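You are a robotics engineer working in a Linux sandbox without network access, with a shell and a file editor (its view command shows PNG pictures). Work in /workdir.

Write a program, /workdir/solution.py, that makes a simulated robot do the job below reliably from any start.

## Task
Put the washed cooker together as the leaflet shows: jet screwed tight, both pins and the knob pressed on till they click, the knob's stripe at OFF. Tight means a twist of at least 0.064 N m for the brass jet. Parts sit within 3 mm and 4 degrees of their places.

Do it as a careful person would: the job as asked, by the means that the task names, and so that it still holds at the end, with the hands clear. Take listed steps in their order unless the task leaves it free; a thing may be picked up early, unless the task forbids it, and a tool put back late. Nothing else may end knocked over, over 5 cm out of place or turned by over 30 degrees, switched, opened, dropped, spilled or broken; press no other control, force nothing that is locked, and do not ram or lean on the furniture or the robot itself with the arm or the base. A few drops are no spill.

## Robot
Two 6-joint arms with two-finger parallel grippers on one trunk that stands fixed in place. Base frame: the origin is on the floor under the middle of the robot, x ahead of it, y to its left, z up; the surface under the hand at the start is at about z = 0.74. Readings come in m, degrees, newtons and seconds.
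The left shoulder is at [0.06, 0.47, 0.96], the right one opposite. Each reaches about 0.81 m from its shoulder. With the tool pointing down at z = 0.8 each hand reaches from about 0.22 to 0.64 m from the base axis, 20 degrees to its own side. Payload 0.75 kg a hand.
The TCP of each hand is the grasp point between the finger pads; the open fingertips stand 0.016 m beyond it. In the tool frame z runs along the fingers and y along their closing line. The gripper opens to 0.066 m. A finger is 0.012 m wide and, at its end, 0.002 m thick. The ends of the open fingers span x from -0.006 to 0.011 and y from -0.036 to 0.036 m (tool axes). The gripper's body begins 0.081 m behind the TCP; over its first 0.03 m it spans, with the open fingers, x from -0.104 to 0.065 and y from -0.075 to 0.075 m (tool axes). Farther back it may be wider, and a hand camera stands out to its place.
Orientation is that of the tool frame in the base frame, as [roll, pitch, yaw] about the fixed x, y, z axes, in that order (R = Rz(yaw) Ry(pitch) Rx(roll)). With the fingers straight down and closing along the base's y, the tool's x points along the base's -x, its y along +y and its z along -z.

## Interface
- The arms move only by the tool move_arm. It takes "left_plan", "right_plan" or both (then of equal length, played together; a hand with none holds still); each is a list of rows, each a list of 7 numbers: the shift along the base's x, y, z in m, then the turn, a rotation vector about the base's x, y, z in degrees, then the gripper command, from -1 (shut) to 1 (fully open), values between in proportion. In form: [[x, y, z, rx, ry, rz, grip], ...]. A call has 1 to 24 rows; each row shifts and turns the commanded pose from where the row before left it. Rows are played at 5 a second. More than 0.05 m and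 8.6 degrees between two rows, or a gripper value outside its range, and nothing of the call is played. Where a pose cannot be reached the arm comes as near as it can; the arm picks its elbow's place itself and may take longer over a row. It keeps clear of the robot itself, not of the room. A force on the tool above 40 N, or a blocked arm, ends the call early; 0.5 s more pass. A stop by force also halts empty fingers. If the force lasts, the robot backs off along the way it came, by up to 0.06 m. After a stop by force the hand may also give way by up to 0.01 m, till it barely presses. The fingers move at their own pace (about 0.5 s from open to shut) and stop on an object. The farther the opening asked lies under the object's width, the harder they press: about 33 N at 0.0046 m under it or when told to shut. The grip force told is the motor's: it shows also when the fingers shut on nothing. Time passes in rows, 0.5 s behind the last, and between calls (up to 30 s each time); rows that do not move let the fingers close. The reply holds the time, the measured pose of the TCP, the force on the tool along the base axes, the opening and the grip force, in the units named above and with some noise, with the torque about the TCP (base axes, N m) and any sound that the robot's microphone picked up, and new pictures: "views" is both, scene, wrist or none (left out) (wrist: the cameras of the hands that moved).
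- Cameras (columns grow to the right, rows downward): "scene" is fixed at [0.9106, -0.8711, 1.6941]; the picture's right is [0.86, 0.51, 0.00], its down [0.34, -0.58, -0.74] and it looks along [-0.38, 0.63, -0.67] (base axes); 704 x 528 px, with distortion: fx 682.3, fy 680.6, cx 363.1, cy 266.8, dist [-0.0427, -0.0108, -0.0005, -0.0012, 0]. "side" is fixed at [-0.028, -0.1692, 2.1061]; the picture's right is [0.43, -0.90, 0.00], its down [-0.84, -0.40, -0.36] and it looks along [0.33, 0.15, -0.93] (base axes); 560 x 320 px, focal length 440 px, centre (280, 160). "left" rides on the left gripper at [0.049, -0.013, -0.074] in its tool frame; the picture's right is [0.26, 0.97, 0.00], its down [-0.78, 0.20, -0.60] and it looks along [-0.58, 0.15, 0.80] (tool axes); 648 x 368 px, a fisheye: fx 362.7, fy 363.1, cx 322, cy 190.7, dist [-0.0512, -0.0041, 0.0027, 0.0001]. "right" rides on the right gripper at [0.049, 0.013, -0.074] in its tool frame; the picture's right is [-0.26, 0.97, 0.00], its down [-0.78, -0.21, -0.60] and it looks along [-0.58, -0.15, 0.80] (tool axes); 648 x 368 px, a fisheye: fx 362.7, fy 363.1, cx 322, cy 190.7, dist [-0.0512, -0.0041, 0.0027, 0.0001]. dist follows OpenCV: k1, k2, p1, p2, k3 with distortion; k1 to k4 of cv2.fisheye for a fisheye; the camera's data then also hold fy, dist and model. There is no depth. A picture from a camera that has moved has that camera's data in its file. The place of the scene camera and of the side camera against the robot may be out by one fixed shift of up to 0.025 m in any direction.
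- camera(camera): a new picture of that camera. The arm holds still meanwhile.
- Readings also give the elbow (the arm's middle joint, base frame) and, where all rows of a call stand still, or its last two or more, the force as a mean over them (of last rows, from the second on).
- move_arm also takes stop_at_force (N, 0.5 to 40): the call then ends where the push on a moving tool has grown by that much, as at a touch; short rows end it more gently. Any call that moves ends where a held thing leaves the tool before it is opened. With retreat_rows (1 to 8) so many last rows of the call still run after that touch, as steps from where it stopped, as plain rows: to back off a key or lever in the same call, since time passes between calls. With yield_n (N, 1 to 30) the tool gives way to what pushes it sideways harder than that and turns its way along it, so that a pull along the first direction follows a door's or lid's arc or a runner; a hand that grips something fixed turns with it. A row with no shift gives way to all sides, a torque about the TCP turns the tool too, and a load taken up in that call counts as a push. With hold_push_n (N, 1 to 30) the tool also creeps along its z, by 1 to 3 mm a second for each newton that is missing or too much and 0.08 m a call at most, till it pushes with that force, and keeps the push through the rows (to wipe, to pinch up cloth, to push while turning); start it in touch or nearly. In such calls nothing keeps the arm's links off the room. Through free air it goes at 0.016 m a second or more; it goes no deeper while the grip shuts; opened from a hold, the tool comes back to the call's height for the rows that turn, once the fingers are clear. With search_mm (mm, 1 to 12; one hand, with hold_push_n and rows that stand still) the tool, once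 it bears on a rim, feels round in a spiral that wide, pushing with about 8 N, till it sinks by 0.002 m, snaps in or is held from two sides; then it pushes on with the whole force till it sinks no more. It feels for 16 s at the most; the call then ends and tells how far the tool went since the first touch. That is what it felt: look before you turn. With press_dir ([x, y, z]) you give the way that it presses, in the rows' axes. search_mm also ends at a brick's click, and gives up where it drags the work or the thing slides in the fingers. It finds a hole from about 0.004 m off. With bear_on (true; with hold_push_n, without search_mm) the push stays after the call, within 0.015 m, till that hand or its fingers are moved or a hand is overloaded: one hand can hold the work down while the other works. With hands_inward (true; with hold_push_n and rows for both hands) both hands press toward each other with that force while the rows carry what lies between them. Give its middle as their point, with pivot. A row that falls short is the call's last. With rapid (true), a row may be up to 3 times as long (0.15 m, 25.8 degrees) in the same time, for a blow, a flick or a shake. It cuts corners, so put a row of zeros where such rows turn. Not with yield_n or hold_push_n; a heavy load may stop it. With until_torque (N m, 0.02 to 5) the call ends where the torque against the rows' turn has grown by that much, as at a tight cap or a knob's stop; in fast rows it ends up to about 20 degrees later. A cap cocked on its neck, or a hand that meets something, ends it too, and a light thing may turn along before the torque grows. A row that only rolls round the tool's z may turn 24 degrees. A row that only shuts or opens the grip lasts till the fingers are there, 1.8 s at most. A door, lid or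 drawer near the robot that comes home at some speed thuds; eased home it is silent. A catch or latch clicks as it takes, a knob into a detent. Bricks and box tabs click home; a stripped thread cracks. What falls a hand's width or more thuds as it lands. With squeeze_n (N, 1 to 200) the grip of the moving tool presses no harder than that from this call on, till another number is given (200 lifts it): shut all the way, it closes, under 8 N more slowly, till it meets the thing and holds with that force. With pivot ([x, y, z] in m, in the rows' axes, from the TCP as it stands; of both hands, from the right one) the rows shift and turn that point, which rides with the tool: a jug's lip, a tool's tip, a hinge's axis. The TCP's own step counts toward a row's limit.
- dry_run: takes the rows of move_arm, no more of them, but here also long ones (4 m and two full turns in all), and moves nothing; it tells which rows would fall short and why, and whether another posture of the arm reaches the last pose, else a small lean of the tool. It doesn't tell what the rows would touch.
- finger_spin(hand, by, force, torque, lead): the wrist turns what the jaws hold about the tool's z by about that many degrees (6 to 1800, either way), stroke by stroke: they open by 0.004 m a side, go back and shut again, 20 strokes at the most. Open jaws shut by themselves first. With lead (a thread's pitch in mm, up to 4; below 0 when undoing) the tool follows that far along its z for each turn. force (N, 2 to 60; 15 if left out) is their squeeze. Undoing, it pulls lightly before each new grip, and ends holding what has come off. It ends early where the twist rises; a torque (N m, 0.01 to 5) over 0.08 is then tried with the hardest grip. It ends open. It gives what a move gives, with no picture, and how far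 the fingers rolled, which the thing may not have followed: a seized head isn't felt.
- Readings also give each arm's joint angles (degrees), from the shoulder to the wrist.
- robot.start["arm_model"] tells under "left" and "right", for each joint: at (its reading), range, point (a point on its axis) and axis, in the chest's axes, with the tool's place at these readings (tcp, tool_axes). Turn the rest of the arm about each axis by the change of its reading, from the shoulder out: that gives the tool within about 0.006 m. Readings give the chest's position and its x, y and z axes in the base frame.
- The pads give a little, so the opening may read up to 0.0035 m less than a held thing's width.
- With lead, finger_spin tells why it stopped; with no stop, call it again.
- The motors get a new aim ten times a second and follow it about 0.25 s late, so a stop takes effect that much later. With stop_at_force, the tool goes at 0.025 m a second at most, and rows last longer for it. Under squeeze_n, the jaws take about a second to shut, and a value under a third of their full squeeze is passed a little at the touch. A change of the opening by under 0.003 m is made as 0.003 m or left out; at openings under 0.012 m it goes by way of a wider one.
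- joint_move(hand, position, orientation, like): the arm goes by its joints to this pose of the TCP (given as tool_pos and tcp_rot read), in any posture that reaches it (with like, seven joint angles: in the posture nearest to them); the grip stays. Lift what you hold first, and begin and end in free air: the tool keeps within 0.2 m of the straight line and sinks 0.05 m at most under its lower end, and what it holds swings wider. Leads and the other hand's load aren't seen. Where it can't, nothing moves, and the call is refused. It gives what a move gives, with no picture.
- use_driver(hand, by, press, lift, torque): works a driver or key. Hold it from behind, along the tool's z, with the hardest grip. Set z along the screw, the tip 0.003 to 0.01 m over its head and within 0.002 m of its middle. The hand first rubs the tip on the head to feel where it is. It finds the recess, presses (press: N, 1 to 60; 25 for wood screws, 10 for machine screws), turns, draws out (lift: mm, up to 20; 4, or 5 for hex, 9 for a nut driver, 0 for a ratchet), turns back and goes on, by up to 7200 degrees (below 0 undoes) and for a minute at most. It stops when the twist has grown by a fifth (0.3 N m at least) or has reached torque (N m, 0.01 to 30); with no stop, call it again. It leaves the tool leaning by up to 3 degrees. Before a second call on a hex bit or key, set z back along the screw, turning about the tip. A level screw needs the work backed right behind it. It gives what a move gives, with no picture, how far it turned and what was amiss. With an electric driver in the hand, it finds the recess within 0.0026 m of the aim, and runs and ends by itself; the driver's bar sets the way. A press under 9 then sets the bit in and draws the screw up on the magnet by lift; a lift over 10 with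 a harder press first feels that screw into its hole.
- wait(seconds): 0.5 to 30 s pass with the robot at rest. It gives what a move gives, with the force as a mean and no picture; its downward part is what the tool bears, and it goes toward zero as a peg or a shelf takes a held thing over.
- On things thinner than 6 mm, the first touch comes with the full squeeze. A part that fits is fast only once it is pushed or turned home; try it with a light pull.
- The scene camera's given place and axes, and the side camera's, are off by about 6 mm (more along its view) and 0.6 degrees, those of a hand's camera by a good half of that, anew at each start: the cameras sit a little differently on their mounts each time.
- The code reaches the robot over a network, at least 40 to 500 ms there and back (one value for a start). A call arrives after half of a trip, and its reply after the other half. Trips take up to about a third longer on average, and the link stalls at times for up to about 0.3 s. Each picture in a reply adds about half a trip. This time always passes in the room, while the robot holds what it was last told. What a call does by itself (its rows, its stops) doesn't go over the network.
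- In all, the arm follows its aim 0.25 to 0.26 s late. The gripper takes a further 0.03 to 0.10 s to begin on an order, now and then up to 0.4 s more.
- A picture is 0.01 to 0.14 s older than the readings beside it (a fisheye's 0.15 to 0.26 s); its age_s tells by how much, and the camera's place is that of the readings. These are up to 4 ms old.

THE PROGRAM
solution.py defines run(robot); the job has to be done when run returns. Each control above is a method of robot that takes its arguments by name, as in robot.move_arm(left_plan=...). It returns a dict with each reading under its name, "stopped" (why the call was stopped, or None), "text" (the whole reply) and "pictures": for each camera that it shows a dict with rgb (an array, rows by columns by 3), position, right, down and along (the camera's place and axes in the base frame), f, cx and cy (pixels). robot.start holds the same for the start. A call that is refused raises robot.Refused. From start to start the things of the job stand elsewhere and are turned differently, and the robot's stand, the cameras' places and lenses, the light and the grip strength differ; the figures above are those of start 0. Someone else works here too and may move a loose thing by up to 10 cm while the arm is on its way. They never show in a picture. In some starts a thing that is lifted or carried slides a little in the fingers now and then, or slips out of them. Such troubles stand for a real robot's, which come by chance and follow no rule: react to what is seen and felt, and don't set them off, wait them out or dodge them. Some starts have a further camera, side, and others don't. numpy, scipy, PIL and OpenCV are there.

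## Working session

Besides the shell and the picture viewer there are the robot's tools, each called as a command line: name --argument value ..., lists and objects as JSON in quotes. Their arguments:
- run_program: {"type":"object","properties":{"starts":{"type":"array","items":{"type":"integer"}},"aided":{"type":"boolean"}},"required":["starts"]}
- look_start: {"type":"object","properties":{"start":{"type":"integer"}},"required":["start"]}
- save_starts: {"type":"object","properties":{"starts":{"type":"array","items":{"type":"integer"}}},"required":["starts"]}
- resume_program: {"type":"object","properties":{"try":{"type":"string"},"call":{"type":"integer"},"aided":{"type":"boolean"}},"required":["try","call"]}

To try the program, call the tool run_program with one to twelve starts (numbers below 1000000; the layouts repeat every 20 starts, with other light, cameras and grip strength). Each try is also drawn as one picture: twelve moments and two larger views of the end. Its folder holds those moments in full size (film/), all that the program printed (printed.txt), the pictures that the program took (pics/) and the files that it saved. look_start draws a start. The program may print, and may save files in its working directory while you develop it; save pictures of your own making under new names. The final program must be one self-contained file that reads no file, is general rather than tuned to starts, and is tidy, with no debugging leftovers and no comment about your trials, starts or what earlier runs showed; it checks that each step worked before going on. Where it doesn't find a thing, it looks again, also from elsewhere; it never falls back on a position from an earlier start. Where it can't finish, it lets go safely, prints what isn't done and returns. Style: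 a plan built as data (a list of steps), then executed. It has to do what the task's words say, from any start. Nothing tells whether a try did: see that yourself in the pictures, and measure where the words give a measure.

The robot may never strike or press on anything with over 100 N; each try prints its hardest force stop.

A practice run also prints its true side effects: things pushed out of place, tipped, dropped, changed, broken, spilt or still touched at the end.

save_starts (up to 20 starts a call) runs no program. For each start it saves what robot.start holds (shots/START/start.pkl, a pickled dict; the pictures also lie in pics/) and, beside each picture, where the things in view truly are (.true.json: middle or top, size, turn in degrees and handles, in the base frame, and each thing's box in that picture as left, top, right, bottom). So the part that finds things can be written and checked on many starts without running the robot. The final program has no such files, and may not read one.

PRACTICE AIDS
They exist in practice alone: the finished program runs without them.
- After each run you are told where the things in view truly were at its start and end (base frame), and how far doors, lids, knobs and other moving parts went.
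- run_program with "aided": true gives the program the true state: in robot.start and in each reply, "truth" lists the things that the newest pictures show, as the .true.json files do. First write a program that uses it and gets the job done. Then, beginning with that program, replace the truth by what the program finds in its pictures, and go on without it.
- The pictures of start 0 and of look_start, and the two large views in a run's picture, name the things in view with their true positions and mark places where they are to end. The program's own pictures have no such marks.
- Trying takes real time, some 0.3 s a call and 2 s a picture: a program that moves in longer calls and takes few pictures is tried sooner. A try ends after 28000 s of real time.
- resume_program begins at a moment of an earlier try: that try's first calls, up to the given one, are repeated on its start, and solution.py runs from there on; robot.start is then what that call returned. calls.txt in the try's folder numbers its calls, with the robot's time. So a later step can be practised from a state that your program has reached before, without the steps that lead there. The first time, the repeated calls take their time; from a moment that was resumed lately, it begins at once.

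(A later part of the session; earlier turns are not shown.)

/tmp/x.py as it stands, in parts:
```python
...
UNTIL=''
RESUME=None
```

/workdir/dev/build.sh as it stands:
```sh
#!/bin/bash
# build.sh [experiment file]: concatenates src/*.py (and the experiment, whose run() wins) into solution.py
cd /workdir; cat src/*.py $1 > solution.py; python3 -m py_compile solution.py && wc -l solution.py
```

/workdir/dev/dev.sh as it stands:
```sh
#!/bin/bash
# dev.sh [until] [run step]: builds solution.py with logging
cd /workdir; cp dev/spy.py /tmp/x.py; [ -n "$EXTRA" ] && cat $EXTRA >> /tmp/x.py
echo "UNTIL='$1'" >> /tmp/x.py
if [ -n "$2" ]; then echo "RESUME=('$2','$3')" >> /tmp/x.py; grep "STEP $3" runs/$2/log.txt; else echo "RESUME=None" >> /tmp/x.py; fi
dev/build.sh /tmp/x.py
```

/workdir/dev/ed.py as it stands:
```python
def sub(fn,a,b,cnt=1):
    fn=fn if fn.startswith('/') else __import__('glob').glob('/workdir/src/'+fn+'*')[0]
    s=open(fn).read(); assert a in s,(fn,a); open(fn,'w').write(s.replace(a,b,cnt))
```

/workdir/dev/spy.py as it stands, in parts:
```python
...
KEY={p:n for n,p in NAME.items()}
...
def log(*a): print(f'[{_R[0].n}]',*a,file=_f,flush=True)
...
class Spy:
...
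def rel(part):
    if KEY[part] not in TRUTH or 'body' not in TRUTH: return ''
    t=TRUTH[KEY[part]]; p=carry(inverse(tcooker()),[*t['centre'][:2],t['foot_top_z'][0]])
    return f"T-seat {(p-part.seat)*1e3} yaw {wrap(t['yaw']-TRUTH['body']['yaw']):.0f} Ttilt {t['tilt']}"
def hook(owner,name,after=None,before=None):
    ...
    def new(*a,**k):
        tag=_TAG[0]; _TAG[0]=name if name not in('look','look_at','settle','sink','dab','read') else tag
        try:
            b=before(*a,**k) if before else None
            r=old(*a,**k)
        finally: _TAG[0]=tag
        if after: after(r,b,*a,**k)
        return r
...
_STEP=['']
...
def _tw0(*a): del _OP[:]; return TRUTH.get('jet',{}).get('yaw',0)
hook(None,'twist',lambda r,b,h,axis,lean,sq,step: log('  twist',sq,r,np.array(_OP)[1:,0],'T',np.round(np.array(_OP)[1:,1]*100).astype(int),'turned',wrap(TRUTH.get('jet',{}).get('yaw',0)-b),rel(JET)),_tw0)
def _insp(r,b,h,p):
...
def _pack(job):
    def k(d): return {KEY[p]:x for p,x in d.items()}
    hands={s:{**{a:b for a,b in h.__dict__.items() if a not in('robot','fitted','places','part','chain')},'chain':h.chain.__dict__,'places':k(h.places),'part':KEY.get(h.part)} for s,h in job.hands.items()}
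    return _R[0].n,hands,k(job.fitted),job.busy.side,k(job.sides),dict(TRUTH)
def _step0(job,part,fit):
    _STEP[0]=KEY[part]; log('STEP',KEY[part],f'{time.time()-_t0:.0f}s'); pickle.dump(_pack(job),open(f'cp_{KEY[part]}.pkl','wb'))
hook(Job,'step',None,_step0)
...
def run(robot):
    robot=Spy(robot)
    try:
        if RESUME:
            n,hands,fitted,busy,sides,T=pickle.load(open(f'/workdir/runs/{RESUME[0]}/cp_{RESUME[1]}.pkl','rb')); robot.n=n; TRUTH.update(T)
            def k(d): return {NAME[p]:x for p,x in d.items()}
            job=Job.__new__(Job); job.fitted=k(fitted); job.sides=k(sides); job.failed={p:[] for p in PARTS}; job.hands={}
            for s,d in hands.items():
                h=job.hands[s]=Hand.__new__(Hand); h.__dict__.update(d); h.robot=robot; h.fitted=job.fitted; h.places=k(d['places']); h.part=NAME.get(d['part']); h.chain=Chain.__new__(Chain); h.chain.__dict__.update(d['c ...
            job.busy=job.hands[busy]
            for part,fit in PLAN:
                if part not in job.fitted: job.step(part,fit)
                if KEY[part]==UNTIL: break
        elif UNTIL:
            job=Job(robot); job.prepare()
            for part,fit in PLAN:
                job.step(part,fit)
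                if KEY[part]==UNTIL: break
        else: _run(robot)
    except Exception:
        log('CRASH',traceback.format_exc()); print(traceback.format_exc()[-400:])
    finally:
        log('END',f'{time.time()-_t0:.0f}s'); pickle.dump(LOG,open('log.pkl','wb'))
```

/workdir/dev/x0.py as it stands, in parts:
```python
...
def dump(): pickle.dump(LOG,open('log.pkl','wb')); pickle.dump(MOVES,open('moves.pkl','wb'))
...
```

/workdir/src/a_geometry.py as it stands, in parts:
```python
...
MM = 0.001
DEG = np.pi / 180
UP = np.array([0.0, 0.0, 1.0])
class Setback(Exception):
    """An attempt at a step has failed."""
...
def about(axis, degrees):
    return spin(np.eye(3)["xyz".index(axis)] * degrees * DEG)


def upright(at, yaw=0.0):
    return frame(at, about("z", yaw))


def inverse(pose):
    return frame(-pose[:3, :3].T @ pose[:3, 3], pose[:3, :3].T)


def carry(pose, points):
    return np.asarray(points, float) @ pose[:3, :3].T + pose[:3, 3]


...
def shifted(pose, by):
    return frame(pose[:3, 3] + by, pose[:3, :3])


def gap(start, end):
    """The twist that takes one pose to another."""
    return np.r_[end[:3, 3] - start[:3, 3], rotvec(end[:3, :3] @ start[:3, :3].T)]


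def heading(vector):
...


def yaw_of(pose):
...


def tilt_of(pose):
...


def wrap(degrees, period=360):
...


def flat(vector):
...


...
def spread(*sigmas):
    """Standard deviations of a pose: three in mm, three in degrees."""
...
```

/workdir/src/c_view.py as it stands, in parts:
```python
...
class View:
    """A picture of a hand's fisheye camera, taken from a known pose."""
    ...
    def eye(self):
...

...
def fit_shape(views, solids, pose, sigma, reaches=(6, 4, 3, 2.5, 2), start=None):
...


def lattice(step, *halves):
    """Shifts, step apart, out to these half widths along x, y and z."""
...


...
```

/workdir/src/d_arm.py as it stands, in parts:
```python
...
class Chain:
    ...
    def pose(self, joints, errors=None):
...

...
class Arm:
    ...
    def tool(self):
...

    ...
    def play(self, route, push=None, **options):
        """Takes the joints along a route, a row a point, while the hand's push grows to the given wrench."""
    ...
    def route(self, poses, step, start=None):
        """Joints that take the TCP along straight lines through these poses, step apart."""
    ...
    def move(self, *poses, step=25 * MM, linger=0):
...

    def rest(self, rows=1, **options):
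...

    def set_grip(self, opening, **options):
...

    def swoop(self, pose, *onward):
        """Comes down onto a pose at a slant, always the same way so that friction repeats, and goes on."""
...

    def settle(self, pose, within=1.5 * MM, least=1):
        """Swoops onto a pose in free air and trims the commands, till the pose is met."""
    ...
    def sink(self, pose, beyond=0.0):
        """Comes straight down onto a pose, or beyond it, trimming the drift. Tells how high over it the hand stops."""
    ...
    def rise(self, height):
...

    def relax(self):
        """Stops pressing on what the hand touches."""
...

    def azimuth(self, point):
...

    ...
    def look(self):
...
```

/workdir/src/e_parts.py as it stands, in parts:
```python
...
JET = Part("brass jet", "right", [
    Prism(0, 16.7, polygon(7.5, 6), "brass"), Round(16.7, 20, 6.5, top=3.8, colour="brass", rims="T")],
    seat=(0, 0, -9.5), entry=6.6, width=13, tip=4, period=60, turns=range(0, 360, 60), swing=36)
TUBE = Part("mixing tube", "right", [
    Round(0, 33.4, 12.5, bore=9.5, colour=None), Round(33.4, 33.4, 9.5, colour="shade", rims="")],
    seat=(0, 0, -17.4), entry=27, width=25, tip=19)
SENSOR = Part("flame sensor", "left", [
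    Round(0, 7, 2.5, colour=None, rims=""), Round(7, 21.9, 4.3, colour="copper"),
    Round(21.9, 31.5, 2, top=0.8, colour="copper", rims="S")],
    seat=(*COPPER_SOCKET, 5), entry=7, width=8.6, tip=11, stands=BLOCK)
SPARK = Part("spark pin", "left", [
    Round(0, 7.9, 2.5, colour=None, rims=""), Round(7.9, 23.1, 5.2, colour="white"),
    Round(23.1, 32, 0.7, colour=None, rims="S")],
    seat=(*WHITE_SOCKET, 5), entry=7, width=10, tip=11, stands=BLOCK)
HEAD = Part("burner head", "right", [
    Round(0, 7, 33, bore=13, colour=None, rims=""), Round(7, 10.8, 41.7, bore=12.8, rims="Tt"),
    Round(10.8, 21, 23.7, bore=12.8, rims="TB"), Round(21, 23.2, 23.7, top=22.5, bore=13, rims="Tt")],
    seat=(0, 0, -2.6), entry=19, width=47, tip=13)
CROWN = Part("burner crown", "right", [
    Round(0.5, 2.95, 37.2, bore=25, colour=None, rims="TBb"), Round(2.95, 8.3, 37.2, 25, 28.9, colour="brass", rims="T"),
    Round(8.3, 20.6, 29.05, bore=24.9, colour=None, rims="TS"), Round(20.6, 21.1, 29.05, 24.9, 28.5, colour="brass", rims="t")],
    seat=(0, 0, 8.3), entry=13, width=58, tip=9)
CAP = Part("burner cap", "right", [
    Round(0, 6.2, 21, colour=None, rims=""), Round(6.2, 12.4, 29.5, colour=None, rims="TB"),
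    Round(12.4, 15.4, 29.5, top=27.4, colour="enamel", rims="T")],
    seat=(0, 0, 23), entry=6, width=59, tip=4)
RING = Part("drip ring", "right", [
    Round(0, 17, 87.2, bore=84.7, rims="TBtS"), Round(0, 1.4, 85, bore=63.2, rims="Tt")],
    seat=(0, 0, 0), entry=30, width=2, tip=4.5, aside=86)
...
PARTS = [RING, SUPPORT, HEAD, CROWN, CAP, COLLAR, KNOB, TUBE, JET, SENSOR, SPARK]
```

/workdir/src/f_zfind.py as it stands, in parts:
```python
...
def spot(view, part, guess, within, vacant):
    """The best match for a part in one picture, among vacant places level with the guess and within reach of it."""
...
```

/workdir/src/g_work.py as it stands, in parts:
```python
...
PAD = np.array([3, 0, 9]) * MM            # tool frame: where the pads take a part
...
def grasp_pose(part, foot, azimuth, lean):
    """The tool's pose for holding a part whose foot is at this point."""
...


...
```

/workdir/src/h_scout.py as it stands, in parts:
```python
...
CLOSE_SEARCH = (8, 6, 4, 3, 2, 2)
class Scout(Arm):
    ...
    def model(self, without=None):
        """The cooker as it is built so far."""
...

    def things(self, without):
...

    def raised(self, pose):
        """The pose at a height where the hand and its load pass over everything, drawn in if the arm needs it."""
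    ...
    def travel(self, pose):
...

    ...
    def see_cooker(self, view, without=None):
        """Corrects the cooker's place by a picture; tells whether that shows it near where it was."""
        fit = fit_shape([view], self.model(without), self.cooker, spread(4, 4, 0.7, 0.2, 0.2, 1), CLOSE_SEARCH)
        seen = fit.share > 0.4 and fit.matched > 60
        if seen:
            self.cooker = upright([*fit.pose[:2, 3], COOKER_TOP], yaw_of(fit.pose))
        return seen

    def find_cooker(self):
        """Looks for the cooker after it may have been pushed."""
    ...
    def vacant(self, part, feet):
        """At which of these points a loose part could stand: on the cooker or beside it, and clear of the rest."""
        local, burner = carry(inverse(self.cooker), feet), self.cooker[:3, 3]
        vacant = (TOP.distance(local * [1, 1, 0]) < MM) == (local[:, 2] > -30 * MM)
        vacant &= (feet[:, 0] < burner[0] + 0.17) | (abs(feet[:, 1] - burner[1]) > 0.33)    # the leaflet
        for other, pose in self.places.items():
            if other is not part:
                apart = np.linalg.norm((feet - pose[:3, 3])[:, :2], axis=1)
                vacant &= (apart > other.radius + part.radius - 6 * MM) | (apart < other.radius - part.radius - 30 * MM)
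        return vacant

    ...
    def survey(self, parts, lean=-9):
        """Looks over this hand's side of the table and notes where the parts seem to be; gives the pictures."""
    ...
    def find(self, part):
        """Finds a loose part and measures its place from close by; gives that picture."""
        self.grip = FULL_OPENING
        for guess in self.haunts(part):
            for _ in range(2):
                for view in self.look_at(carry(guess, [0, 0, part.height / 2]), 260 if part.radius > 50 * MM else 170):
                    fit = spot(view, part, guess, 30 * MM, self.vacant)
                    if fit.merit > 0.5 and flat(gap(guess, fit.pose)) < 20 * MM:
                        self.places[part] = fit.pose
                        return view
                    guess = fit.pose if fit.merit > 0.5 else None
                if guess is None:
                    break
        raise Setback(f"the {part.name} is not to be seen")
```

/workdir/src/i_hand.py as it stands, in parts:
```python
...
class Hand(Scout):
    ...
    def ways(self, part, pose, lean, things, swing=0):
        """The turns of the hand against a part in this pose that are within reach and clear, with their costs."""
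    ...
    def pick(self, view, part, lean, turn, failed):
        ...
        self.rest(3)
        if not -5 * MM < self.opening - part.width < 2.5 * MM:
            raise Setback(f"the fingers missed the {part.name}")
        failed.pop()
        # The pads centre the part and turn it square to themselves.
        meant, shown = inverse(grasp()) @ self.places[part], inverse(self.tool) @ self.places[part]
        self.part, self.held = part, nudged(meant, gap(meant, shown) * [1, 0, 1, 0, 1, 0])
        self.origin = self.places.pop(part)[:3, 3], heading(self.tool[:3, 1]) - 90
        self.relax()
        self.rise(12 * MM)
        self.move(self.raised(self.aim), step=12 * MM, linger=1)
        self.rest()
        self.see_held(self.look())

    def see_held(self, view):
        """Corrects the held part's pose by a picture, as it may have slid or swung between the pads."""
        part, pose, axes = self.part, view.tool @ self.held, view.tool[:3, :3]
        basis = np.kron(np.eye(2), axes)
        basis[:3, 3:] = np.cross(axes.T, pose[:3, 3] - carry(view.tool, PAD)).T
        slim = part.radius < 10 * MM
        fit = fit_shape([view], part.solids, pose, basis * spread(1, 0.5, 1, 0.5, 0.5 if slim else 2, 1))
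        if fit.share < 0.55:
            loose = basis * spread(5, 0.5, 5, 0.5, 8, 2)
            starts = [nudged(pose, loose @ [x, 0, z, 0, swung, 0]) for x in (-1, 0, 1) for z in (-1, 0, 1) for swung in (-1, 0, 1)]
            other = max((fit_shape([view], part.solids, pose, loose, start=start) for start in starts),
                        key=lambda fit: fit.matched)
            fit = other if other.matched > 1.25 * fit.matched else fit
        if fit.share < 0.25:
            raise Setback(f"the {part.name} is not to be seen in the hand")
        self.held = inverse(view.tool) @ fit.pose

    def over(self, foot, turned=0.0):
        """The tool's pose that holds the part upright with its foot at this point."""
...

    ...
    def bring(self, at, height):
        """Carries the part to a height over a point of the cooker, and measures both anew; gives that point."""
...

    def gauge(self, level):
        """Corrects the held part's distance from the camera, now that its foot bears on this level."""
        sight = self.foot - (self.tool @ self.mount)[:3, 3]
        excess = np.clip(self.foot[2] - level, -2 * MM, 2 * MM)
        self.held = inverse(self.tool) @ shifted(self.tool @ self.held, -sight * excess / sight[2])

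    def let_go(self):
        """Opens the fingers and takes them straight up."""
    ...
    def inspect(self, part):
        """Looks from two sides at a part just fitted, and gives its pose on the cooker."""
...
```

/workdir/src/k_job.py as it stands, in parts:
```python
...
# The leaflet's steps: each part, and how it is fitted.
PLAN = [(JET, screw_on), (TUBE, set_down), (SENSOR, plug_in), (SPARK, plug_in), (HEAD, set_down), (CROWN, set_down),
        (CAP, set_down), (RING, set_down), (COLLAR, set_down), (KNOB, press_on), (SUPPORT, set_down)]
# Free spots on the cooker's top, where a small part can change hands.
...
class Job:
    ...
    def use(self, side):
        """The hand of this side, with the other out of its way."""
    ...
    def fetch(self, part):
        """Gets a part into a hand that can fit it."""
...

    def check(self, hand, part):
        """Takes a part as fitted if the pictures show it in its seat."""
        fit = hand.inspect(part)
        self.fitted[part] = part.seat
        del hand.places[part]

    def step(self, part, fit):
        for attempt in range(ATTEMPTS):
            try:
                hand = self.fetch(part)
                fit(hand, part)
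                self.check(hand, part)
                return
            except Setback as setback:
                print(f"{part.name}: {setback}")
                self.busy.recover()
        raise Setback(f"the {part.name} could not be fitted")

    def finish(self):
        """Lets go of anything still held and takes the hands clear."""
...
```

View /workdir/tmp/a.png

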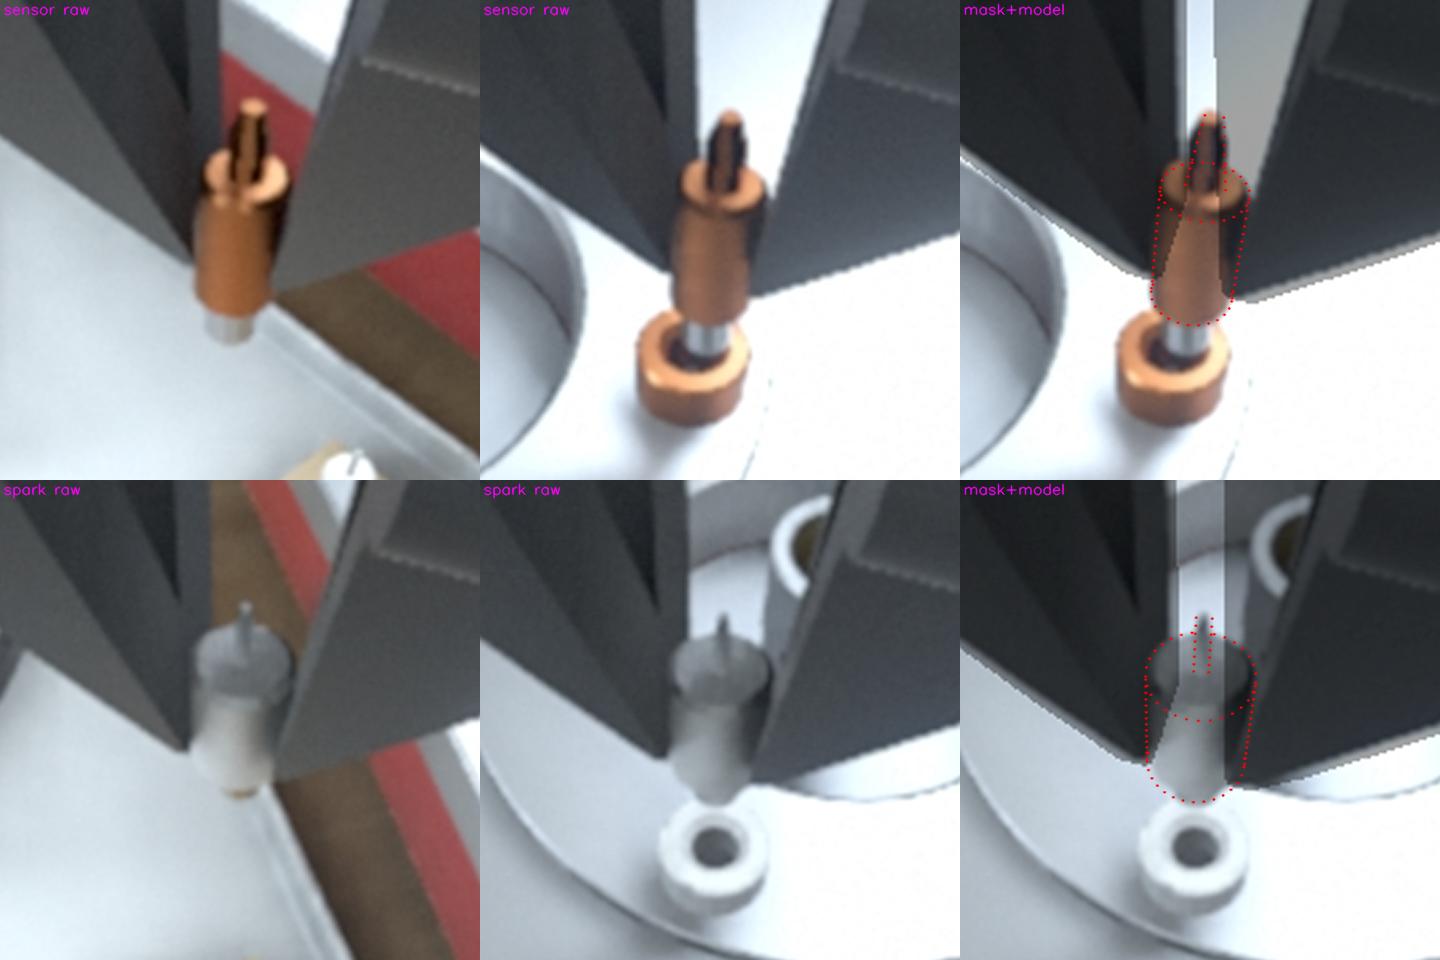

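```bash
cd /workdir; sed -n '/STEP head/,$p' runs/031_start0/log.txt | cut -c1-200 | grep -v "settle" 
```

```text
[438] STEP head 986s
[442]   find_cooker right [ 0.6  0.3  0.   0.   0.  -0.1]
[445]   found right [ 418.6 -178.4  745. ] T-err [-0.6 -1.8  1. ] Ttilt 0 looks 1
[445]   pick lean 33 azimuth 72 radial 39 facing 46 radial 48
[453]   sink [ 0.9 -1.   0.5  0.2 -0.5 -0.4] F [2.5, 0.3, 2.3] 212/0.73 458/0.75
[460]   held [ 0.6 -0.2 -0.4 -0.  -0.2  0.1] 144/0.61 1 open 47.0 T-err [-0.5 -1.2  1.3] Ttilt 0
[463]   held [ 0.5  0.2 -0.6 -0.1  0.3  0.3] 155/0.66 1 open 47.0 T-err [-1.7 -1.3  1.1] Ttilt 1
[463]   see_cooker True [-0.6 -0.3  0.   0.   0.  -0.1] 116/0.71
[472]   sink [ 0.2 -0.1  0.7  0.5 -0.3 -0.5] F [-0.3, 0.0, 2.5] T-seat [0.3 1.3 0.1] yaw -28 Ttilt 0
[472]   before let go [ 0.4 -0.2  0.7] push 0.0 T-seat [0.3 1.3 0.1] yaw -28 Ttilt 0
[475]   let go T-seat [0.3 1.3 0.1] yaw -28 Ttilt 0
[481]   inspect [ 0.3  0.8 -0.2] [-0.1 -0.   0. ] 356/0.66 cooker 250/0.61 194/0. | T-seat [0.3 1.3 0.1] yaw -28 Ttilt 0
[481] STEP crown 1066s
[484]   found right [ 419.  -280.6  749.4] T-err [-0.3 -1.9  5.4] Ttilt 0 looks 1
[484]   pick lean 33 azimuth 0 radial 28 facing 46 radial 48
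[493]   sink [-0.6  1.5  0.7  0.4 -0.2  0.3] F [0.3, 0.7, 3.3] 186/0.78 351/0.67
[500]   held [ 0.8 -0.1 -0.6  0.5 -0.8 -1.3] 137/0.61 1 open 57.3 T-err [-0.9 -0.4  4.3] Ttilt 0
[503]   held [ 0.5  0.  -0.6 -0.   0.4  0. ] 149/0.67 1 open 57.3 T-err [-0.7 -1.4  3.1] Ttilt 2
[503]   see_cooker True [0.2 0.3 0.  0.  0.  0.3] 178/0.66
[512]   sink [ 2.8  1.  15.3  0.7 -0.7 -0.3] F [8.8, 10.4, 0.2] T-seat [ 4.2  3.5 11.2] yaw 48 Ttilt 3
[519]   sink [ 0.9  2.  15.1  0.7 -0.3  0. ] F [6.7, 8.2, -0.6] T-seat [ 2.2  3.4 12.2] yaw 49 Ttilt 2
[526]   sink [ 1.7  1.6 13.3  1.3 -1.   0. ] F [4.6, 6.0, 0.4] T-seat [ 4.1  4.5 11.2] yaw 49 Ttilt 1
[537]   sink [ 1.5 -0.6  3.1  0.  -0.2 -0.5] F [1.0, -0.8, 10.3] T-seat [1.3 1.4 0.2] yaw 48 Ttilt 3
[543]   sink [ 2.2  1.  12.1  1.3 -0.8 -0.4] F [11.0, 13.0, 1.4] T-seat [4.2 2.5 8.2] yaw 49 Ttilt 3
[545]   RECOVER <run_path>.Setback: the burner crown does not go down
[550]   held [ 1.   0.  -1.1 -0.   3.9  0. ] 149/0.68 1 open 57.3 T-err [-2.2 -2.1  4.7] Ttilt 4
[550]   see_cooker True [-0.3 -0.1  0.   0.   0.  -0.5] 129/0.71
[557]   sink [ 2.   1.1 14.1  0.7 -0.4 -0.2] F [-0.1, 0.4, 3.2] T-seat [ 3.2  3.5 12.2] yaw 48 Ttilt 1
[565]   sink [ 0.9  0.4  3.1  0.7 -0.6 -0.3] F [2.7, 1.7, 5.4] T-seat [1.3 1.4 0.2] yaw 49 Ttilt 2
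[572]   sink [ 1.9  0.4  8.   1.1 -0.9 -0.2] F [0.3, 2.4, 6.7] T-seat [3.2 3.5 0.2] yaw 50 Ttilt 11
[580]   sink [ 2.8  0.1  7.8  0.9 -0.9 -0.5] F [2.2, -0.6, 6.2] T-seat [2.2 2.4 0.2] yaw 50 Ttilt 10
[587]   sink [ 0.9  2.1  7.3  1.1 -0.7 -0.4] F [3.7, 2.9, 5.7] T-seat [ 2.2  3.4 -0.8] yaw 50 Ttilt 10
[589]   RECOVER <run_path>.Setback: the burner crown does not go down
[594]   held [ 1.9  0.3  0.8  0.   9.  -0.5] 61/0.28 49/0.23 42/0.22 28 open 57.3 T-err [-1.1 -1.9  6.2] Ttilt 11
[594]   see_cooker True [-1.  -1.4  0.   0.   0.  -1.3] 110/0.67
[600]   sink [-0.7  0.9 -0.3  0.7 -0.3 -0.1] F [-5.1, -5.7, 1.9] T-seat [-0.7  0.3  0.2] yaw 49 Ttilt 1
[600]   before let go [ 0.6  1.2 -0.3] push 0.0 T-seat [-0.7  0.3  0.2] yaw 49 Ttilt 1
[603]   let go T-seat [-0.7  0.3  0.2] yaw 49 Ttilt 0
[609]   inspect [-0.6 -0.4  1.2] [-0.  -1.2 -0. ] 291/0.61 cooker 331/0.63 294/0. | T-seat [-0.7  0.3  0.2] yaw 49 Ttilt 0
[609] STEP cap 1401s
[612]   found right [ 474.4 -365.2  746. ] T-err [13.  -1.7  2. ] Ttilt 0 looks 1
[612]   pick lean 33 azimuth 60 radial 14 facing 45 radial 48
[621]   sink [-1.2  0.5 -0.7 -0.1 -0.   0.1] F [-1.6, -0.2, 3.2] 101/0.68 229/0.71
[626]    STOP stopped in row 11 (right hand): the held thing left the tool; the commanded pose is now the measured one
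[626]    HEARD thud
[626]   RECOVER <run_path>.Setback: stopped in row 11 (right hand): the held thing left the tool; the commanded pose is now the measured one
[632]   found right [ 483.7 -371.2  746.4] T-err [13.4 -1.7  2.4] Ttilt 0 looks 1
[632]   pick lean 36 azimuth -12 radial 13 facing 45 radial 48
[641]   sink [ 2.4  0.2  7.1 -0.6 -1.2 -0.5] F [-5.5, -1.7, 17.1] 86/0.61 219/0.69
[641]   RECOVER <run_path>.Setback: the fingers met something beside the burner cap
[647]   found right [ 483.8 -370.7  746.6] T-err [13.4 -1.3  2.6] Ttilt 0 looks 1
[647]   pick lean 33 azimuth 72 radial 13 facing 45 radial 48
[657]   sink [-0.5 -0.4  0.2 -0.1 -0.2  0.2] F [-5.9, 0.2, 2.3] 101/0.67 227/0.70
[664]   held [ 0.6  0.  -0.6 -0.2  0.1  0.6] 81/0.73 1 open 57.5 T-err [12.6 -1.1  3.1] Ttilt 1
[667]   held [ 0.3 -0.2 -0.2 -0.   0.5  0. ] 73/0.65 1 open 57.5 T-err [1.1 0.8 1.4] Ttilt 2
[667]   see_cooker True [1.  1.  0.  0.  0.  1.5] 194/0.60
[676]   sink [ 1.7  0.9  6.3  0.4 -0.3 -0.3] F [-0.7, -1.0, 3.9] T-seat [1.3 1.4 6.5] yaw -32 Ttilt 1
[684]   sink [ 1.6  0.9  2.2  0.5 -0.5 -0.5] F [3.7, 4.7, 5.7] T-seat [0.3 0.3 2.5] yaw -32 Ttilt 1
[684]   before let go [ 0.8 -0.6  2.2] push 0.0 T-seat [0.3 0.3 2.5] yaw -32 Ttilt 1
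[687]   let go T-seat [0.3 0.3 0.5] yaw -32 Ttilt 0
[693]   inspect [ 0.2 -0.4  0.5] [-0.9  0.5 -0. ] 230/0.74 cooker 250/0.60 230/0. | T-seat [0.3 0.3 0.5] yaw -32 Ttilt 0
[693] STEP ring 1592s
[696]   found right [ 590.3 -226.   744.5] T-err [ 2.1 -0.9  0.5] Ttilt 0 looks 1
[696]   pick lean 21 azimuth 60 radial 25 facing 94 radial 48
[705]   sink [ 0.8 -0.4  0.6  0.2 -0.5  0.1] F [1.5, 1.6, 2.6] 60/0.55 231/0.64
[712]   held [ 2.2 -0.3  0.3 -0.2  0.7  1.1] 41/0.56 1 open 1.3 T-err [3.  1.5 4.3] Ttilt 2
[715]   held [-0.4  0.3  0.2 -0.1  0.2 -0.2] 45/0.61 1 open 1.3 T-err [1.  4.2 3.4] Ttilt 2
[715]   see_cooker True [ 0.5  0.1  0.   0.   0.  -0.1] 297/0.63
[728]   sink [ 1.4  0.5  2.7  0.7 -0.8 -0.1] F [2.1, 1.6, 3.7] T-seat [ 1.5 -2.6 -1.5] yaw 33 Ttilt 4
[728]   before let go [ 1.7 -0.9  4. ] push 0.0 T-seat [ 1.5 -2.6 -1.5] yaw 33 Ttilt 4
[731]   let go T-seat [-0.7  1.3  0.5] yaw 32 Ttilt 0
[737]   inspect [ 0.3  1.6 -0.2] [-0.4 -0.2  0. ] 287/0.60 cooker 408/0.68 451/0. | T-seat [-0.7  1.3  0.5] yaw 32 Ttilt 0
[737] STEP collar 1675s
[741]   find_cooker left [ 0.1 -0.8  0.   0.   0.  -0. ]
[744]   found left [403.  401.9 743.8] T-err [-0.7  0.8 -0.2] Ttilt 0 looks 1
[744]   pick lean 12 azimuth -60 radial -11 facing -65 radial -60
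[753]   sink [-0.2  0.1 -0.   0.1 -0.3  0.1] F [0.5, -0.2, 3.7] 190/0.79 316/0.68
[760]   held [-0.3  0.1 -0.3  0.3  0.1 -0.3] 159/0.75 1 open 48.9 T-err [-1.4 -0.1  0.6] Ttilt 0
[763]   held [ 0.   0.   0.2  0.  -0.1 -0. ] 154/0.73 1 open 48.4 T-err [-0.2 -0.9 -0.2] Ttilt 0
[763]   see_cooker True [ 0.9 -0.   0.   0.   0.  -0.2] 245/0.61
[773]   sink [ 0.3 -1.6  2.3 -0.3  0.2 -0.3] F [-2.0, 2.3, 7.8] T-seat [ 0.8 -0.3 -0.5] yaw -13 Ttilt 7
[773]   before let go [ 1.6 -0.6  2.3] push 0.0 T-seat [ 0.8 -0.3 -0.5] yaw -13 Ttilt 7
[776]   let go T-seat [-0.3  0.7  0.5] yaw -13 Ttilt 0
[782]   inspect [-0.7  0.5  0.4] [0.6 0.7 0. ] 360/0.83 cooker 287/0.59 248/0. | T-seat [-0.3  0.7  0.5] yaw -13 Ttilt 0
[782] STEP knob 1751s
[785]   found left [379.2 333.9 744.1] T-err [-2.1 -0.5  0.1] yaw -1 Ttilt 0 looks 1
[785]   relay ((np.float64(18.009825073925345), 0, 0, 0), array([-135.,    0.,    0.]), 60, 'right') limit inf 17s
[785]   pick lean 0 azimuth -34 radial -23 facing 55 radial -59
[795]   sink [-1.7  0.  -0.1 -0.1  0.3  0. ] F [-4.9, 2.6, 4.4] 183/0.66 328/0.67
[802]   held [-1.5  0.2  0.5 -0.  -2.9  0.2] 122/0.66 1 open 10.8 T-err [-2.2 -0.4 -1.1] yaw 0 Ttilt 0
[805]   held [ 0.3 -0.  -0.3 -0.5  0.  -1. ] 111/0.60 1 open 10.8 T-err [-2.5 -0.5  0.4] yaw 1 Ttilt 3
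[805]   see_cooker True [-1.1  0.6  0.   0.   0.   0.1] 147/0.61
[811]   sink [ 1.  -1.1  0.4 -0.1 -0.2  0.2] F [3.8, -4.3, 8.0] T-seat [-3.9 88.6 -8.7] yaw 60 Ttilt 3
[811]   before let go [-68.7  54.   -8.8] push 0.0 T-seat [-3.9 88.6 -8.7] yaw 60 Ttilt 3
[814]   let go T-seat [-3.8 87.6 -8.7] yaw 60 Ttilt 0
[818]   find_cooker right [0.3 0.2 0.  0.  0.  0.3]
[821]   found right [384.6  50.3 810. ] T-err [-0.1  0.2 -0. ] yaw 1 Ttilt 0 looks 1
[821]   pick lean 12 azimuth 59 radial 58 facing -1 radial 53
[830]   sink [-1.8  0.6  0.2  0.3  0.1 -0.1] F [-2.0, -0.4, 2.3] 189/0.65 348/0.68
[837]   held [-0.  -0.2  0.4  0.4 -0.4 -0.4] 134/0.67 1 open 10.8 T-err [-0.4 -0.2 -0.2] yaw 0 Ttilt 1
[840]   held [0.6 0.1 0.2 0.1 5.  1.7] 131/0.67 1 open 10.8 T-err [-0.9 -0.3  0.6] yaw -1 Ttilt 1
[840]   see_cooker True [-0.1  0.4  0.   0.   0.  -0.2] 185/0.67
[844]   dab at [ 0.  0. 11.] -> [3.3 0.1 0.7] T-seat [1.6 3.8 9.3] yaw -1 Ttilt 5
[855]   RECOVER <run_path>.Setback: the knob does not click
[860]   held [-0.6 -0.2 -0.3  0.5 -0.9 -0.6] 138/0.71 1 open 10.8 T-err [ 0.8 -1.5  2.6] yaw -1 Ttilt 5
[860]   see_cooker True [-0.2 -0.1  0.   0.   0.  -0. ] 224/0.64
[863]   dab at [ 0.  0. 11.] -> [ 2.4 -0.9  0.5] T-seat [1.6 2.8 9.3] yaw 0 Ttilt 5
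[874]   RECOVER <run_path>.Setback: the knob does not click
[879]   held [ 0.   0.1 -0.1  0.1  0.3  0.4] 133/0.69 1 open 10.8 T-err [ 0.1 -0.6  2.5] yaw -1 Ttilt 5
[879]   see_cooker True [-0.2 -0.2  0.   0.   0.  -0.1] 219/0.64
[882]   dab at [ 0.  0. 11.] -> [ 0.7 -0.  -1.6] T-seat [-0.3  1.7  7.3] yaw 0 Ttilt 5
[890]    HEARD snap
[890]   before let go [-1.  -0.8  1.3] push -24.0 T-seat [-0.3  0.7  0.3] yaw -5 Ttilt 2
[893]   let go T-seat [-0.3  0.7  0.3] yaw -5 Ttilt 0
[899]   inspect [-0.4 -0.7  1.8] [-2.5 -0.1 -4.2] 323/0.66 cooker 635/0.67 453/0. | T-seat [-0.3  0.7  0.3] yaw -5 Ttilt 0
[899] STEP supp 1972s
[903]   find_cooker left [ 0.1 -0.2  0.   0.   0.   0.1]
[906]   found left [572.7 309.9 743.3] T-err [-1.1  0.5 -0.7] yaw -0 Ttilt 0 looks 1
[906]   pick lean 15 azimuth -1 radial -17 facing -5 radial -45
[915]   sink [ 1.9 -0.1  1.1 -0.1 -0.5  0.1] F [0.0, 0.2, 2.2] 353/0.72 699/0.67
[922]   held [-1.3  0.  -1.5 -0.1 -0.6  0.2] 177/0.75 1 open 5.6 T-err [-0.9  0.3  2.6] yaw 0 Ttilt 1
[925]   held [ 0.  -0.1 -0.2  0.   0.1 -0. ] 165/0.70 1 open 5.6 T-err [-0.3 -0.9  3. ] yaw -0 Ttilt 1
[925]   see_cooker True [ 0.1 -0.1  0.   0.   0.   0.2] 316/0.54
[936]   sink [ 1.  -0.4  0.9 -0.1 -0.4  0.1] F [4.4, -4.6, 4.3] T-seat [ 1.4 -0.6  0.5] yaw 0 Ttilt 0
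[936]   before let go [1.3 0.7 1.3] push 0.0 T-seat [ 1.4 -0.6  0.5] yaw 0 Ttilt 0
[939]   let go T-seat [ 1.4 -0.6  0.5] yaw 0 Ttilt 0
[945]   inspect [ 1.5 -0.7 -0.6] [-0.3 -0.   0.1] 667/0.72 cooker 644/0.66 492/0. | T-seat [ 1.4 -0.6  0.5] yaw 0 Ttilt 0
[947] END 2042s
```

```bash
cd /workdir/dev; cat > ../src/j_fit.py <<'EOF'


# ---------------------------------------------------------------- ways of fitting a part

# Where to aim a part in turn (mm outward and to the left). A leaning hand slides outward on what it meets.
NUDGES = np.array([(-0.4, 0, 0), (-1.4, 0, 0), (0.8, 0, 0), (-0.4, 1.2, 0), (-0.4, -1.2, 0)]) * MM
JET_FLATS = 13.2 * MM     # the fingers stand closer than this only on the jet's flats


def lower(hand, at, entry):
    """Sets the held part down on a point of the cooker, trying beside it if the part stays high."""
    for nudge in NUDGES:
        foot = hand.bring(at, entry + 12 * MM)
        aim = foot + about("z", hand.azimuth(foot)) @ nudge
        hand.settle(hand.over(aim + (entry + 3 * MM) * UP), 0.8 * MM)
        height = hand.sink(hand.over(aim), beyond=2 * MM)
        if height < 3 * MM:
            hand.let_go()
            return
        hand.relax()
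        hand.rise(entry + 8 * MM - height)
    raise Setback(f"the {hand.part.name} does not go down")


def dab(hand, point, depth):
    """Swoops the held part's foot onto a point and aims on below it. Gives where the foot ends: out, left, up."""
    axes = about("z", hand.azimuth(point))
    hand.swoop(hand.over(point + 0.3 * MM * UP), hand.over(point - depth * UP))
    return axes.T @ (hand.foot - point)


def land(hand, part, sinks, within):
    """Gets the held part to sink so far into its narrow mate, no more than within off its middle."""
    grid, trim = lattice(0.25, 3, 3, 0), np.zeros(3)
    belief = np.exp(-(((grid + [0.25, 0, 0]) / [1, 0.7, 1]) ** 2).sum(1) / 2)
    catches = np.exp(-((grid[:, None] - grid) ** 2).sum(2) / 0.9 ** 2)
    for attempt in range(12):
        mouth = hand.bring(part.seat, part.entry + 15 * MM) + part.entry * UP
        if attempt == 0:
            hand.settle(hand.over(mouth + 3 * MM * UP), 0.9 * MM, 3)
        axes, aim = about("z", hand.azimuth(mouth)), grid[(catches @ belief).argmax()] * MM
        miss = dab(hand, mouth + axes @ (aim + trim), 4.5 * MM) + aim + trim
        if miss[2] < -sinks:
            if abs(miss[0]) < within * (1 + attempt / 6):
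                return
            trim = trim - 0.5 * miss * [1, 1, 0]
        else:
            for slid in (0, 1):
                belief *= 1 - 0.7 * np.exp(-(np.linalg.norm((grid - miss / MM + [slid, 0, 0])[:, :2], axis=1) / 0.9) ** 4)
        hand.move(hand.over(mouth + axes @ aim + 5 * MM * UP), step=4 * MM)
    raise Setback(f"the {part.name} does not find its seat")


def press(hand, part):
    """Pushes down, harder and harder, till the held part clicks."""
    hand.heard = ""
    hand.move(shifted(hand.aim, (4.5 * MM - part.entry) * UP), step=2 * MM)
    for force in range(2, 32, 3):
        if "snap" in hand.heard or "click" in hand.heard:
            hand.let_go()
            return
        hand.rest(2, push=np.r_[-force * UP, 0, 0, 0])
    raise Setback(f"the {part.name} does not click")


def set_down(hand, part):
    lower(hand, part.seat, part.entry)


def plug_in(hand, part):
    """A pin keeps the tilt with which it clicks, so it has to go in from dead over its socket."""
    land(hand, part, -1 * MM, 0.45 * MM)
    press(hand, part)


def press_on(hand, part):
    land(hand, part, 1 * MM, 1.2 * MM)
    press(hand, part)


def thread_on(hand, part):
    """Sets the jet on its stud and turns it into the thread."""
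    land(hand, part, 1.8 * MM, 2 * MM)
    foot = hand.foot
    hand.move(*[hand.over(foot - 1.5 * MM * UP, turn) for turn in np.linspace(0, -part.swing, 6)[1:]])
    hand.let_go()


def stroke(hand, grasp, squeeze, step):
    """One stroke on the jet, begun on its flats. Tells whether it stood fast: its corners then wedge the fingers apart."""
    def arc(first, last):
        return [grasp(turn) for turn in np.linspace(first, last, 2 + int(abs(last - first) / 7))[1:]]

    now = wrap(heading(hand.aim[:3, 1]) - heading(grasp(0)[:3, 1]))
    for first in JET.swing - np.arange(0, 60, 15):
        hand.grip = 22 * MM
        hand.play([hand.goal] * 2 + hand.route(arc(now, first), 25 * MM))
        hand.set_grip(0, squeeze_n=squeeze)
        now, flats = first, hand.opening
        if flats < JET_FLATS:
            break
    last = max(min(first - 32, JET.swing - 64), -JET.swing)
    for turn in np.linspace(first, last, 1 + int(np.ceil((first - last) / step)))[1:]:
        hand.move(*arc(now, turn))
        now = turn
        if hand.opening > flats + 0.7 * MM:
            return True
    return False


def tighten(hand, part):
    """Runs the jet down with a light grip, and tightens it with a firmer one."""
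    hand.find_cooker()
    seat = shifted(hand.seat(part), 3 * MM * UP)
    lean = next((lean for lean in range(0, 49, 3) if 0 in hand.ways(part, seat, lean, hand.things(part), part.swing)), None)
    if lean is None:
        raise Setback(f"the {part.name} is out of reach")

    def grasp(turn):
        return grasp_pose(part, seat[:3, 3], yaw_of(seat) + turn, lean)

    hand.grip = part.opening
    hand.travel(shifted(grasp(0), 35 * MM * UP))
    hand.settle(shifted(grasp(0), 18 * MM * UP), 0.8 * MM)
    hand.sink(grasp(0))
    for _ in range(50):
        if stroke(hand, grasp, 10, 22) and stroke(hand, grasp, 22, 6):
            hand.part, hand.held = part, inverse(hand.tool) @ seat
            hand.let_go()
            return
    raise Setback(f"the {part.name} does not get tight")
EOF
python3 - <<'EOF'
from ed import sub
sub('i_','''        part, pose, axes = self.part, view.tool @ self.held, view.tool[:3, :3]
        basis = np.kron(np.eye(2), axes)
        basis[:3, 3:] = np.cross(axes.T, pose[:3, 3] - carry(view.tool, PAD)).T
        slim = part.radius < 10 * MM
        fit = fit_shape([view], part.solids, pose, basis * spread(1, 0.5, 1, 0.5, 0.5 if slim else 2, 1))
        if fit.share < 0.55:
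            loose = basis * spread(5, 0.5, 5, 0.5, 8, 2)
            starts''','''        part, tool, pose = self.part, view.tool, view.tool @ self.held
        if part.radius < part.width / 2 + 2 * MM:     # the fingers hide none of it
            view = View(view.picture, view.pose)
        basis = np.kron(np.eye(2), tool[:3, :3])
        basis[:3, 3:] = np.cross(tool[:3, :3].T, pose[:3, 3] - carry(tool, PAD)).T
        loose = basis * spread(5, 0.5, 5, 0.5, 8, 1)
        basis[:3, :3] = view.pose[:3, :3]
        swing = 1 if part.radius > 22 * MM else 0.2
        fit = fit_shape([view], part.solids, pose, basis * spread(0.7, 0.8, 0.3, 0.3, swing, 0.3))
        if fit.share < 0.65:
            starts''')
sub('i_','self.held = inverse(view.tool) @ fit.pose','self.held = inverse(tool) @ fit.pose')
sub('i_','''    def gauge(self, level):
        """Corrects the held part's distance from the camera, now that its foot bears on this level."""
        sight = self.foot - (self.tool @ self.mount)[:3, 3]
        excess = np.clip(self.foot[2] - level, -2 * MM, 2 * MM)
        self.held = inverse(self.tool) @ shifted(self.tool @ self.held, -sight * excess / sight[2])

''','')
sub('i_','''        self.relax()
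        self.rise(12 * MM)
        self.move(self.raised(self.aim), step=12 * MM, linger=1)
        self.rest()
        self.see_held(self.look())
''','''        self.lift()
        self.move(self.raised(self.aim), step=12 * MM, linger=1)
        self.rest()
        self.see_held(self.look())

    def lift(self):
        """Takes the held part straight up, with a growing pull if it sits fast."""
        self.relax()
        height = self.tool[2, 3]
        self.rise(12 * MM)
        for force in range(2, 26, 3):
            if self.tool[2, 3] > height + 6 * MM:
                return
            self.rest(2, push=np.r_[force * UP, 0, 0, 0])
        self.let_go()
        raise Setback("the part does not come off")
''')
sub('h_','spread(4, 4, 0.7, 0.2, 0.2, 1), CLOSE_SEARCH','spread(4, 4, 0.7, 0.2, 0.2, 0.4), CLOSE_SEARCH')
sub('h_','''        vacant &= (feet[:, 0] < burner''','''        vacant &= (abs(feet[:, 0] - 0.5) < 0.27) & (abs(feet[:, 1]) < 0.58)
        vacant &= (feet[:, 0] < burner''')
sub('h_','''                    fit = spot(view, part, guess, 30 * MM, self.vacant)''','''                    view.blockers = [(self.model(part), self.cooker)]
                    fit = spot(view, part, guess, 30 * MM, self.vacant)''')
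sub('k_','PLAN = [(JET, screw_on), (TUBE, set_down), (SENSOR, plug_in), (SPARK, plug_in), (HEAD, set_down), (CROWN, set_down),\n        (CAP, set_down), (RING','PLAN = [(JET, thread_on), (JET, tighten), (TUBE, set_down), (SENSOR, plug_in), (SPARK, plug_in), (HEAD, set_down),\n        (CROWN, set_down), (CAP, set_down), (RING')
sub('k_','''    def check(self, hand, part):
        """Takes a part as fitted if the pictures show it in its seat."""
        fit = hand.inspect(part)
        self.fitted[part] = part.seat
        del hand.places[part]
''','''    def check(self, hand, part, strictness):
        """Takes a part as fitted if the pictures show it in its seat."""
        seat, fit = hand.seat(part), hand.inspect(part)
        off = gap(seat, fit.pose)
        turned = abs(wrap(yaw_of(fit.pose) - yaw_of(seat), part.period)) if part.period and not part.swing else 0
        spare = 4 * MM * (part is JET and part not in self.fitted)
        if fit.share < 0.35:
            raise Setback(f"the {part.name} is not to be seen in its seat")
        if max(flat(off), off[2] - spare) > 3 * MM * strictness or max(tilt_of(fit.pose), turned) > 4 * strictness:
            hand.places[part] = upright(fit.pose[:3, 3], yaw_of(fit.pose))
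            raise Setback(f"the {part.name} sits askew")
        self.fitted[part] = part.seat
        del hand.places[part]
''')
sub('k_','''                hand = self.fetch(part)
                fit(hand, part)
                self.check(hand, part)''','''                hand = self.use(self.sides[part]) if part in self.fitted else self.fetch(part)
                fit(hand, part)
                self.check(hand, part, min(0.85 + 0.05 * attempt, 1))''')
# spy
S='/workdir/dev/spy.py'
sub(S,"hook(None,'twist',lambda r,b,h,axis,lean,sq,step: log('  twist',sq,r,","hook(None,'stroke',lambda r,b,h,grasp,sq,step: log('  stroke',sq,r,")
sub(S,"_STEP[0]=KEY[part]; log('STEP',KEY[part],f'{time.time()-_t0:.0f}s'); pickle.dump(_pack(job),open(f'cp_{KEY[part]}.pkl','wb'))","_STEP[0]=key(part,fit); log('STEP',_STEP[0],f'{time.time()-_t0:.0f}s'); pickle.dump(_pack(job),open(f'cp_{_STEP[0]}.pkl','wb')); pickle.dump(LOG,open('log.pkl','wb'))")
sub(S,"def _step0(","def key(part,fit): return 'tight' if fit is tighten else KEY[part]\ndef _step0(")
sub(S,'''            for part,fit in PLAN:
                if part not in job.fitted: job.step(part,fit)
                if KEY[part]==UNTIL: break''','''            for part,fit in PLAN[[key(*s) for s in PLAN].index(RESUME[1]):]:
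                job.step(part,fit)
                if key(part,fit)==UNTIL: break
            else: job.finish()''')
sub(S,'''                job.step(part,fit)
                if KEY[part]==UNTIL: break''','''                job.step(part,fit)
                if key(part,fit)==UNTIL: break''')
sub(S,"_OP=[]\n","""def _rest(r,b,h,*a,**k):
    if k.get('push') is not None and h.part: log('    push',h.push[2],about('z',h.azimuth(h.foot)).T@(h.foot-h.seat(h.part)[:3,3])*1e3,'rot',about('z',h.azimuth(h.foot)).T@gap(h.aim,h.tool)[3:]/DEG,'F',h.reply[h.side+'_contact_force'],rel(h.part))
hook(Arm,'rest',_rest)
_OP=[]
""")
sub(S,"name not in('look','look_at','settle','sink','dab','read')","name not in('look','look_at','settle','sink','dab','read','rest')")
EOF
cat > /tmp/xp.py <<'EOF'
# experiment: pins only, each three times, with a picture when landed
PLAN[:]=[(SENSOR,plug_in),(SPARK,plug_in)]
Job.prepare=lambda job: job.use('left').survey([p for p in PARTS if p.side=='left'])
_press=press
def press(hand,part):
    _TAG[0]='landed'; hand.look(); _press(hand,part)
_check=Job.check; _N={}
def check(job,hand,part,s):
    _N[part]=_N.get(part,0)+1
    _check(job,hand,part,0.01 if _N[part]<3 else 3)
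Job.check=check
EOF
EXTRA=/tmp/xp.py ./dev.sh spark
```

```text
1661 solution.py
```

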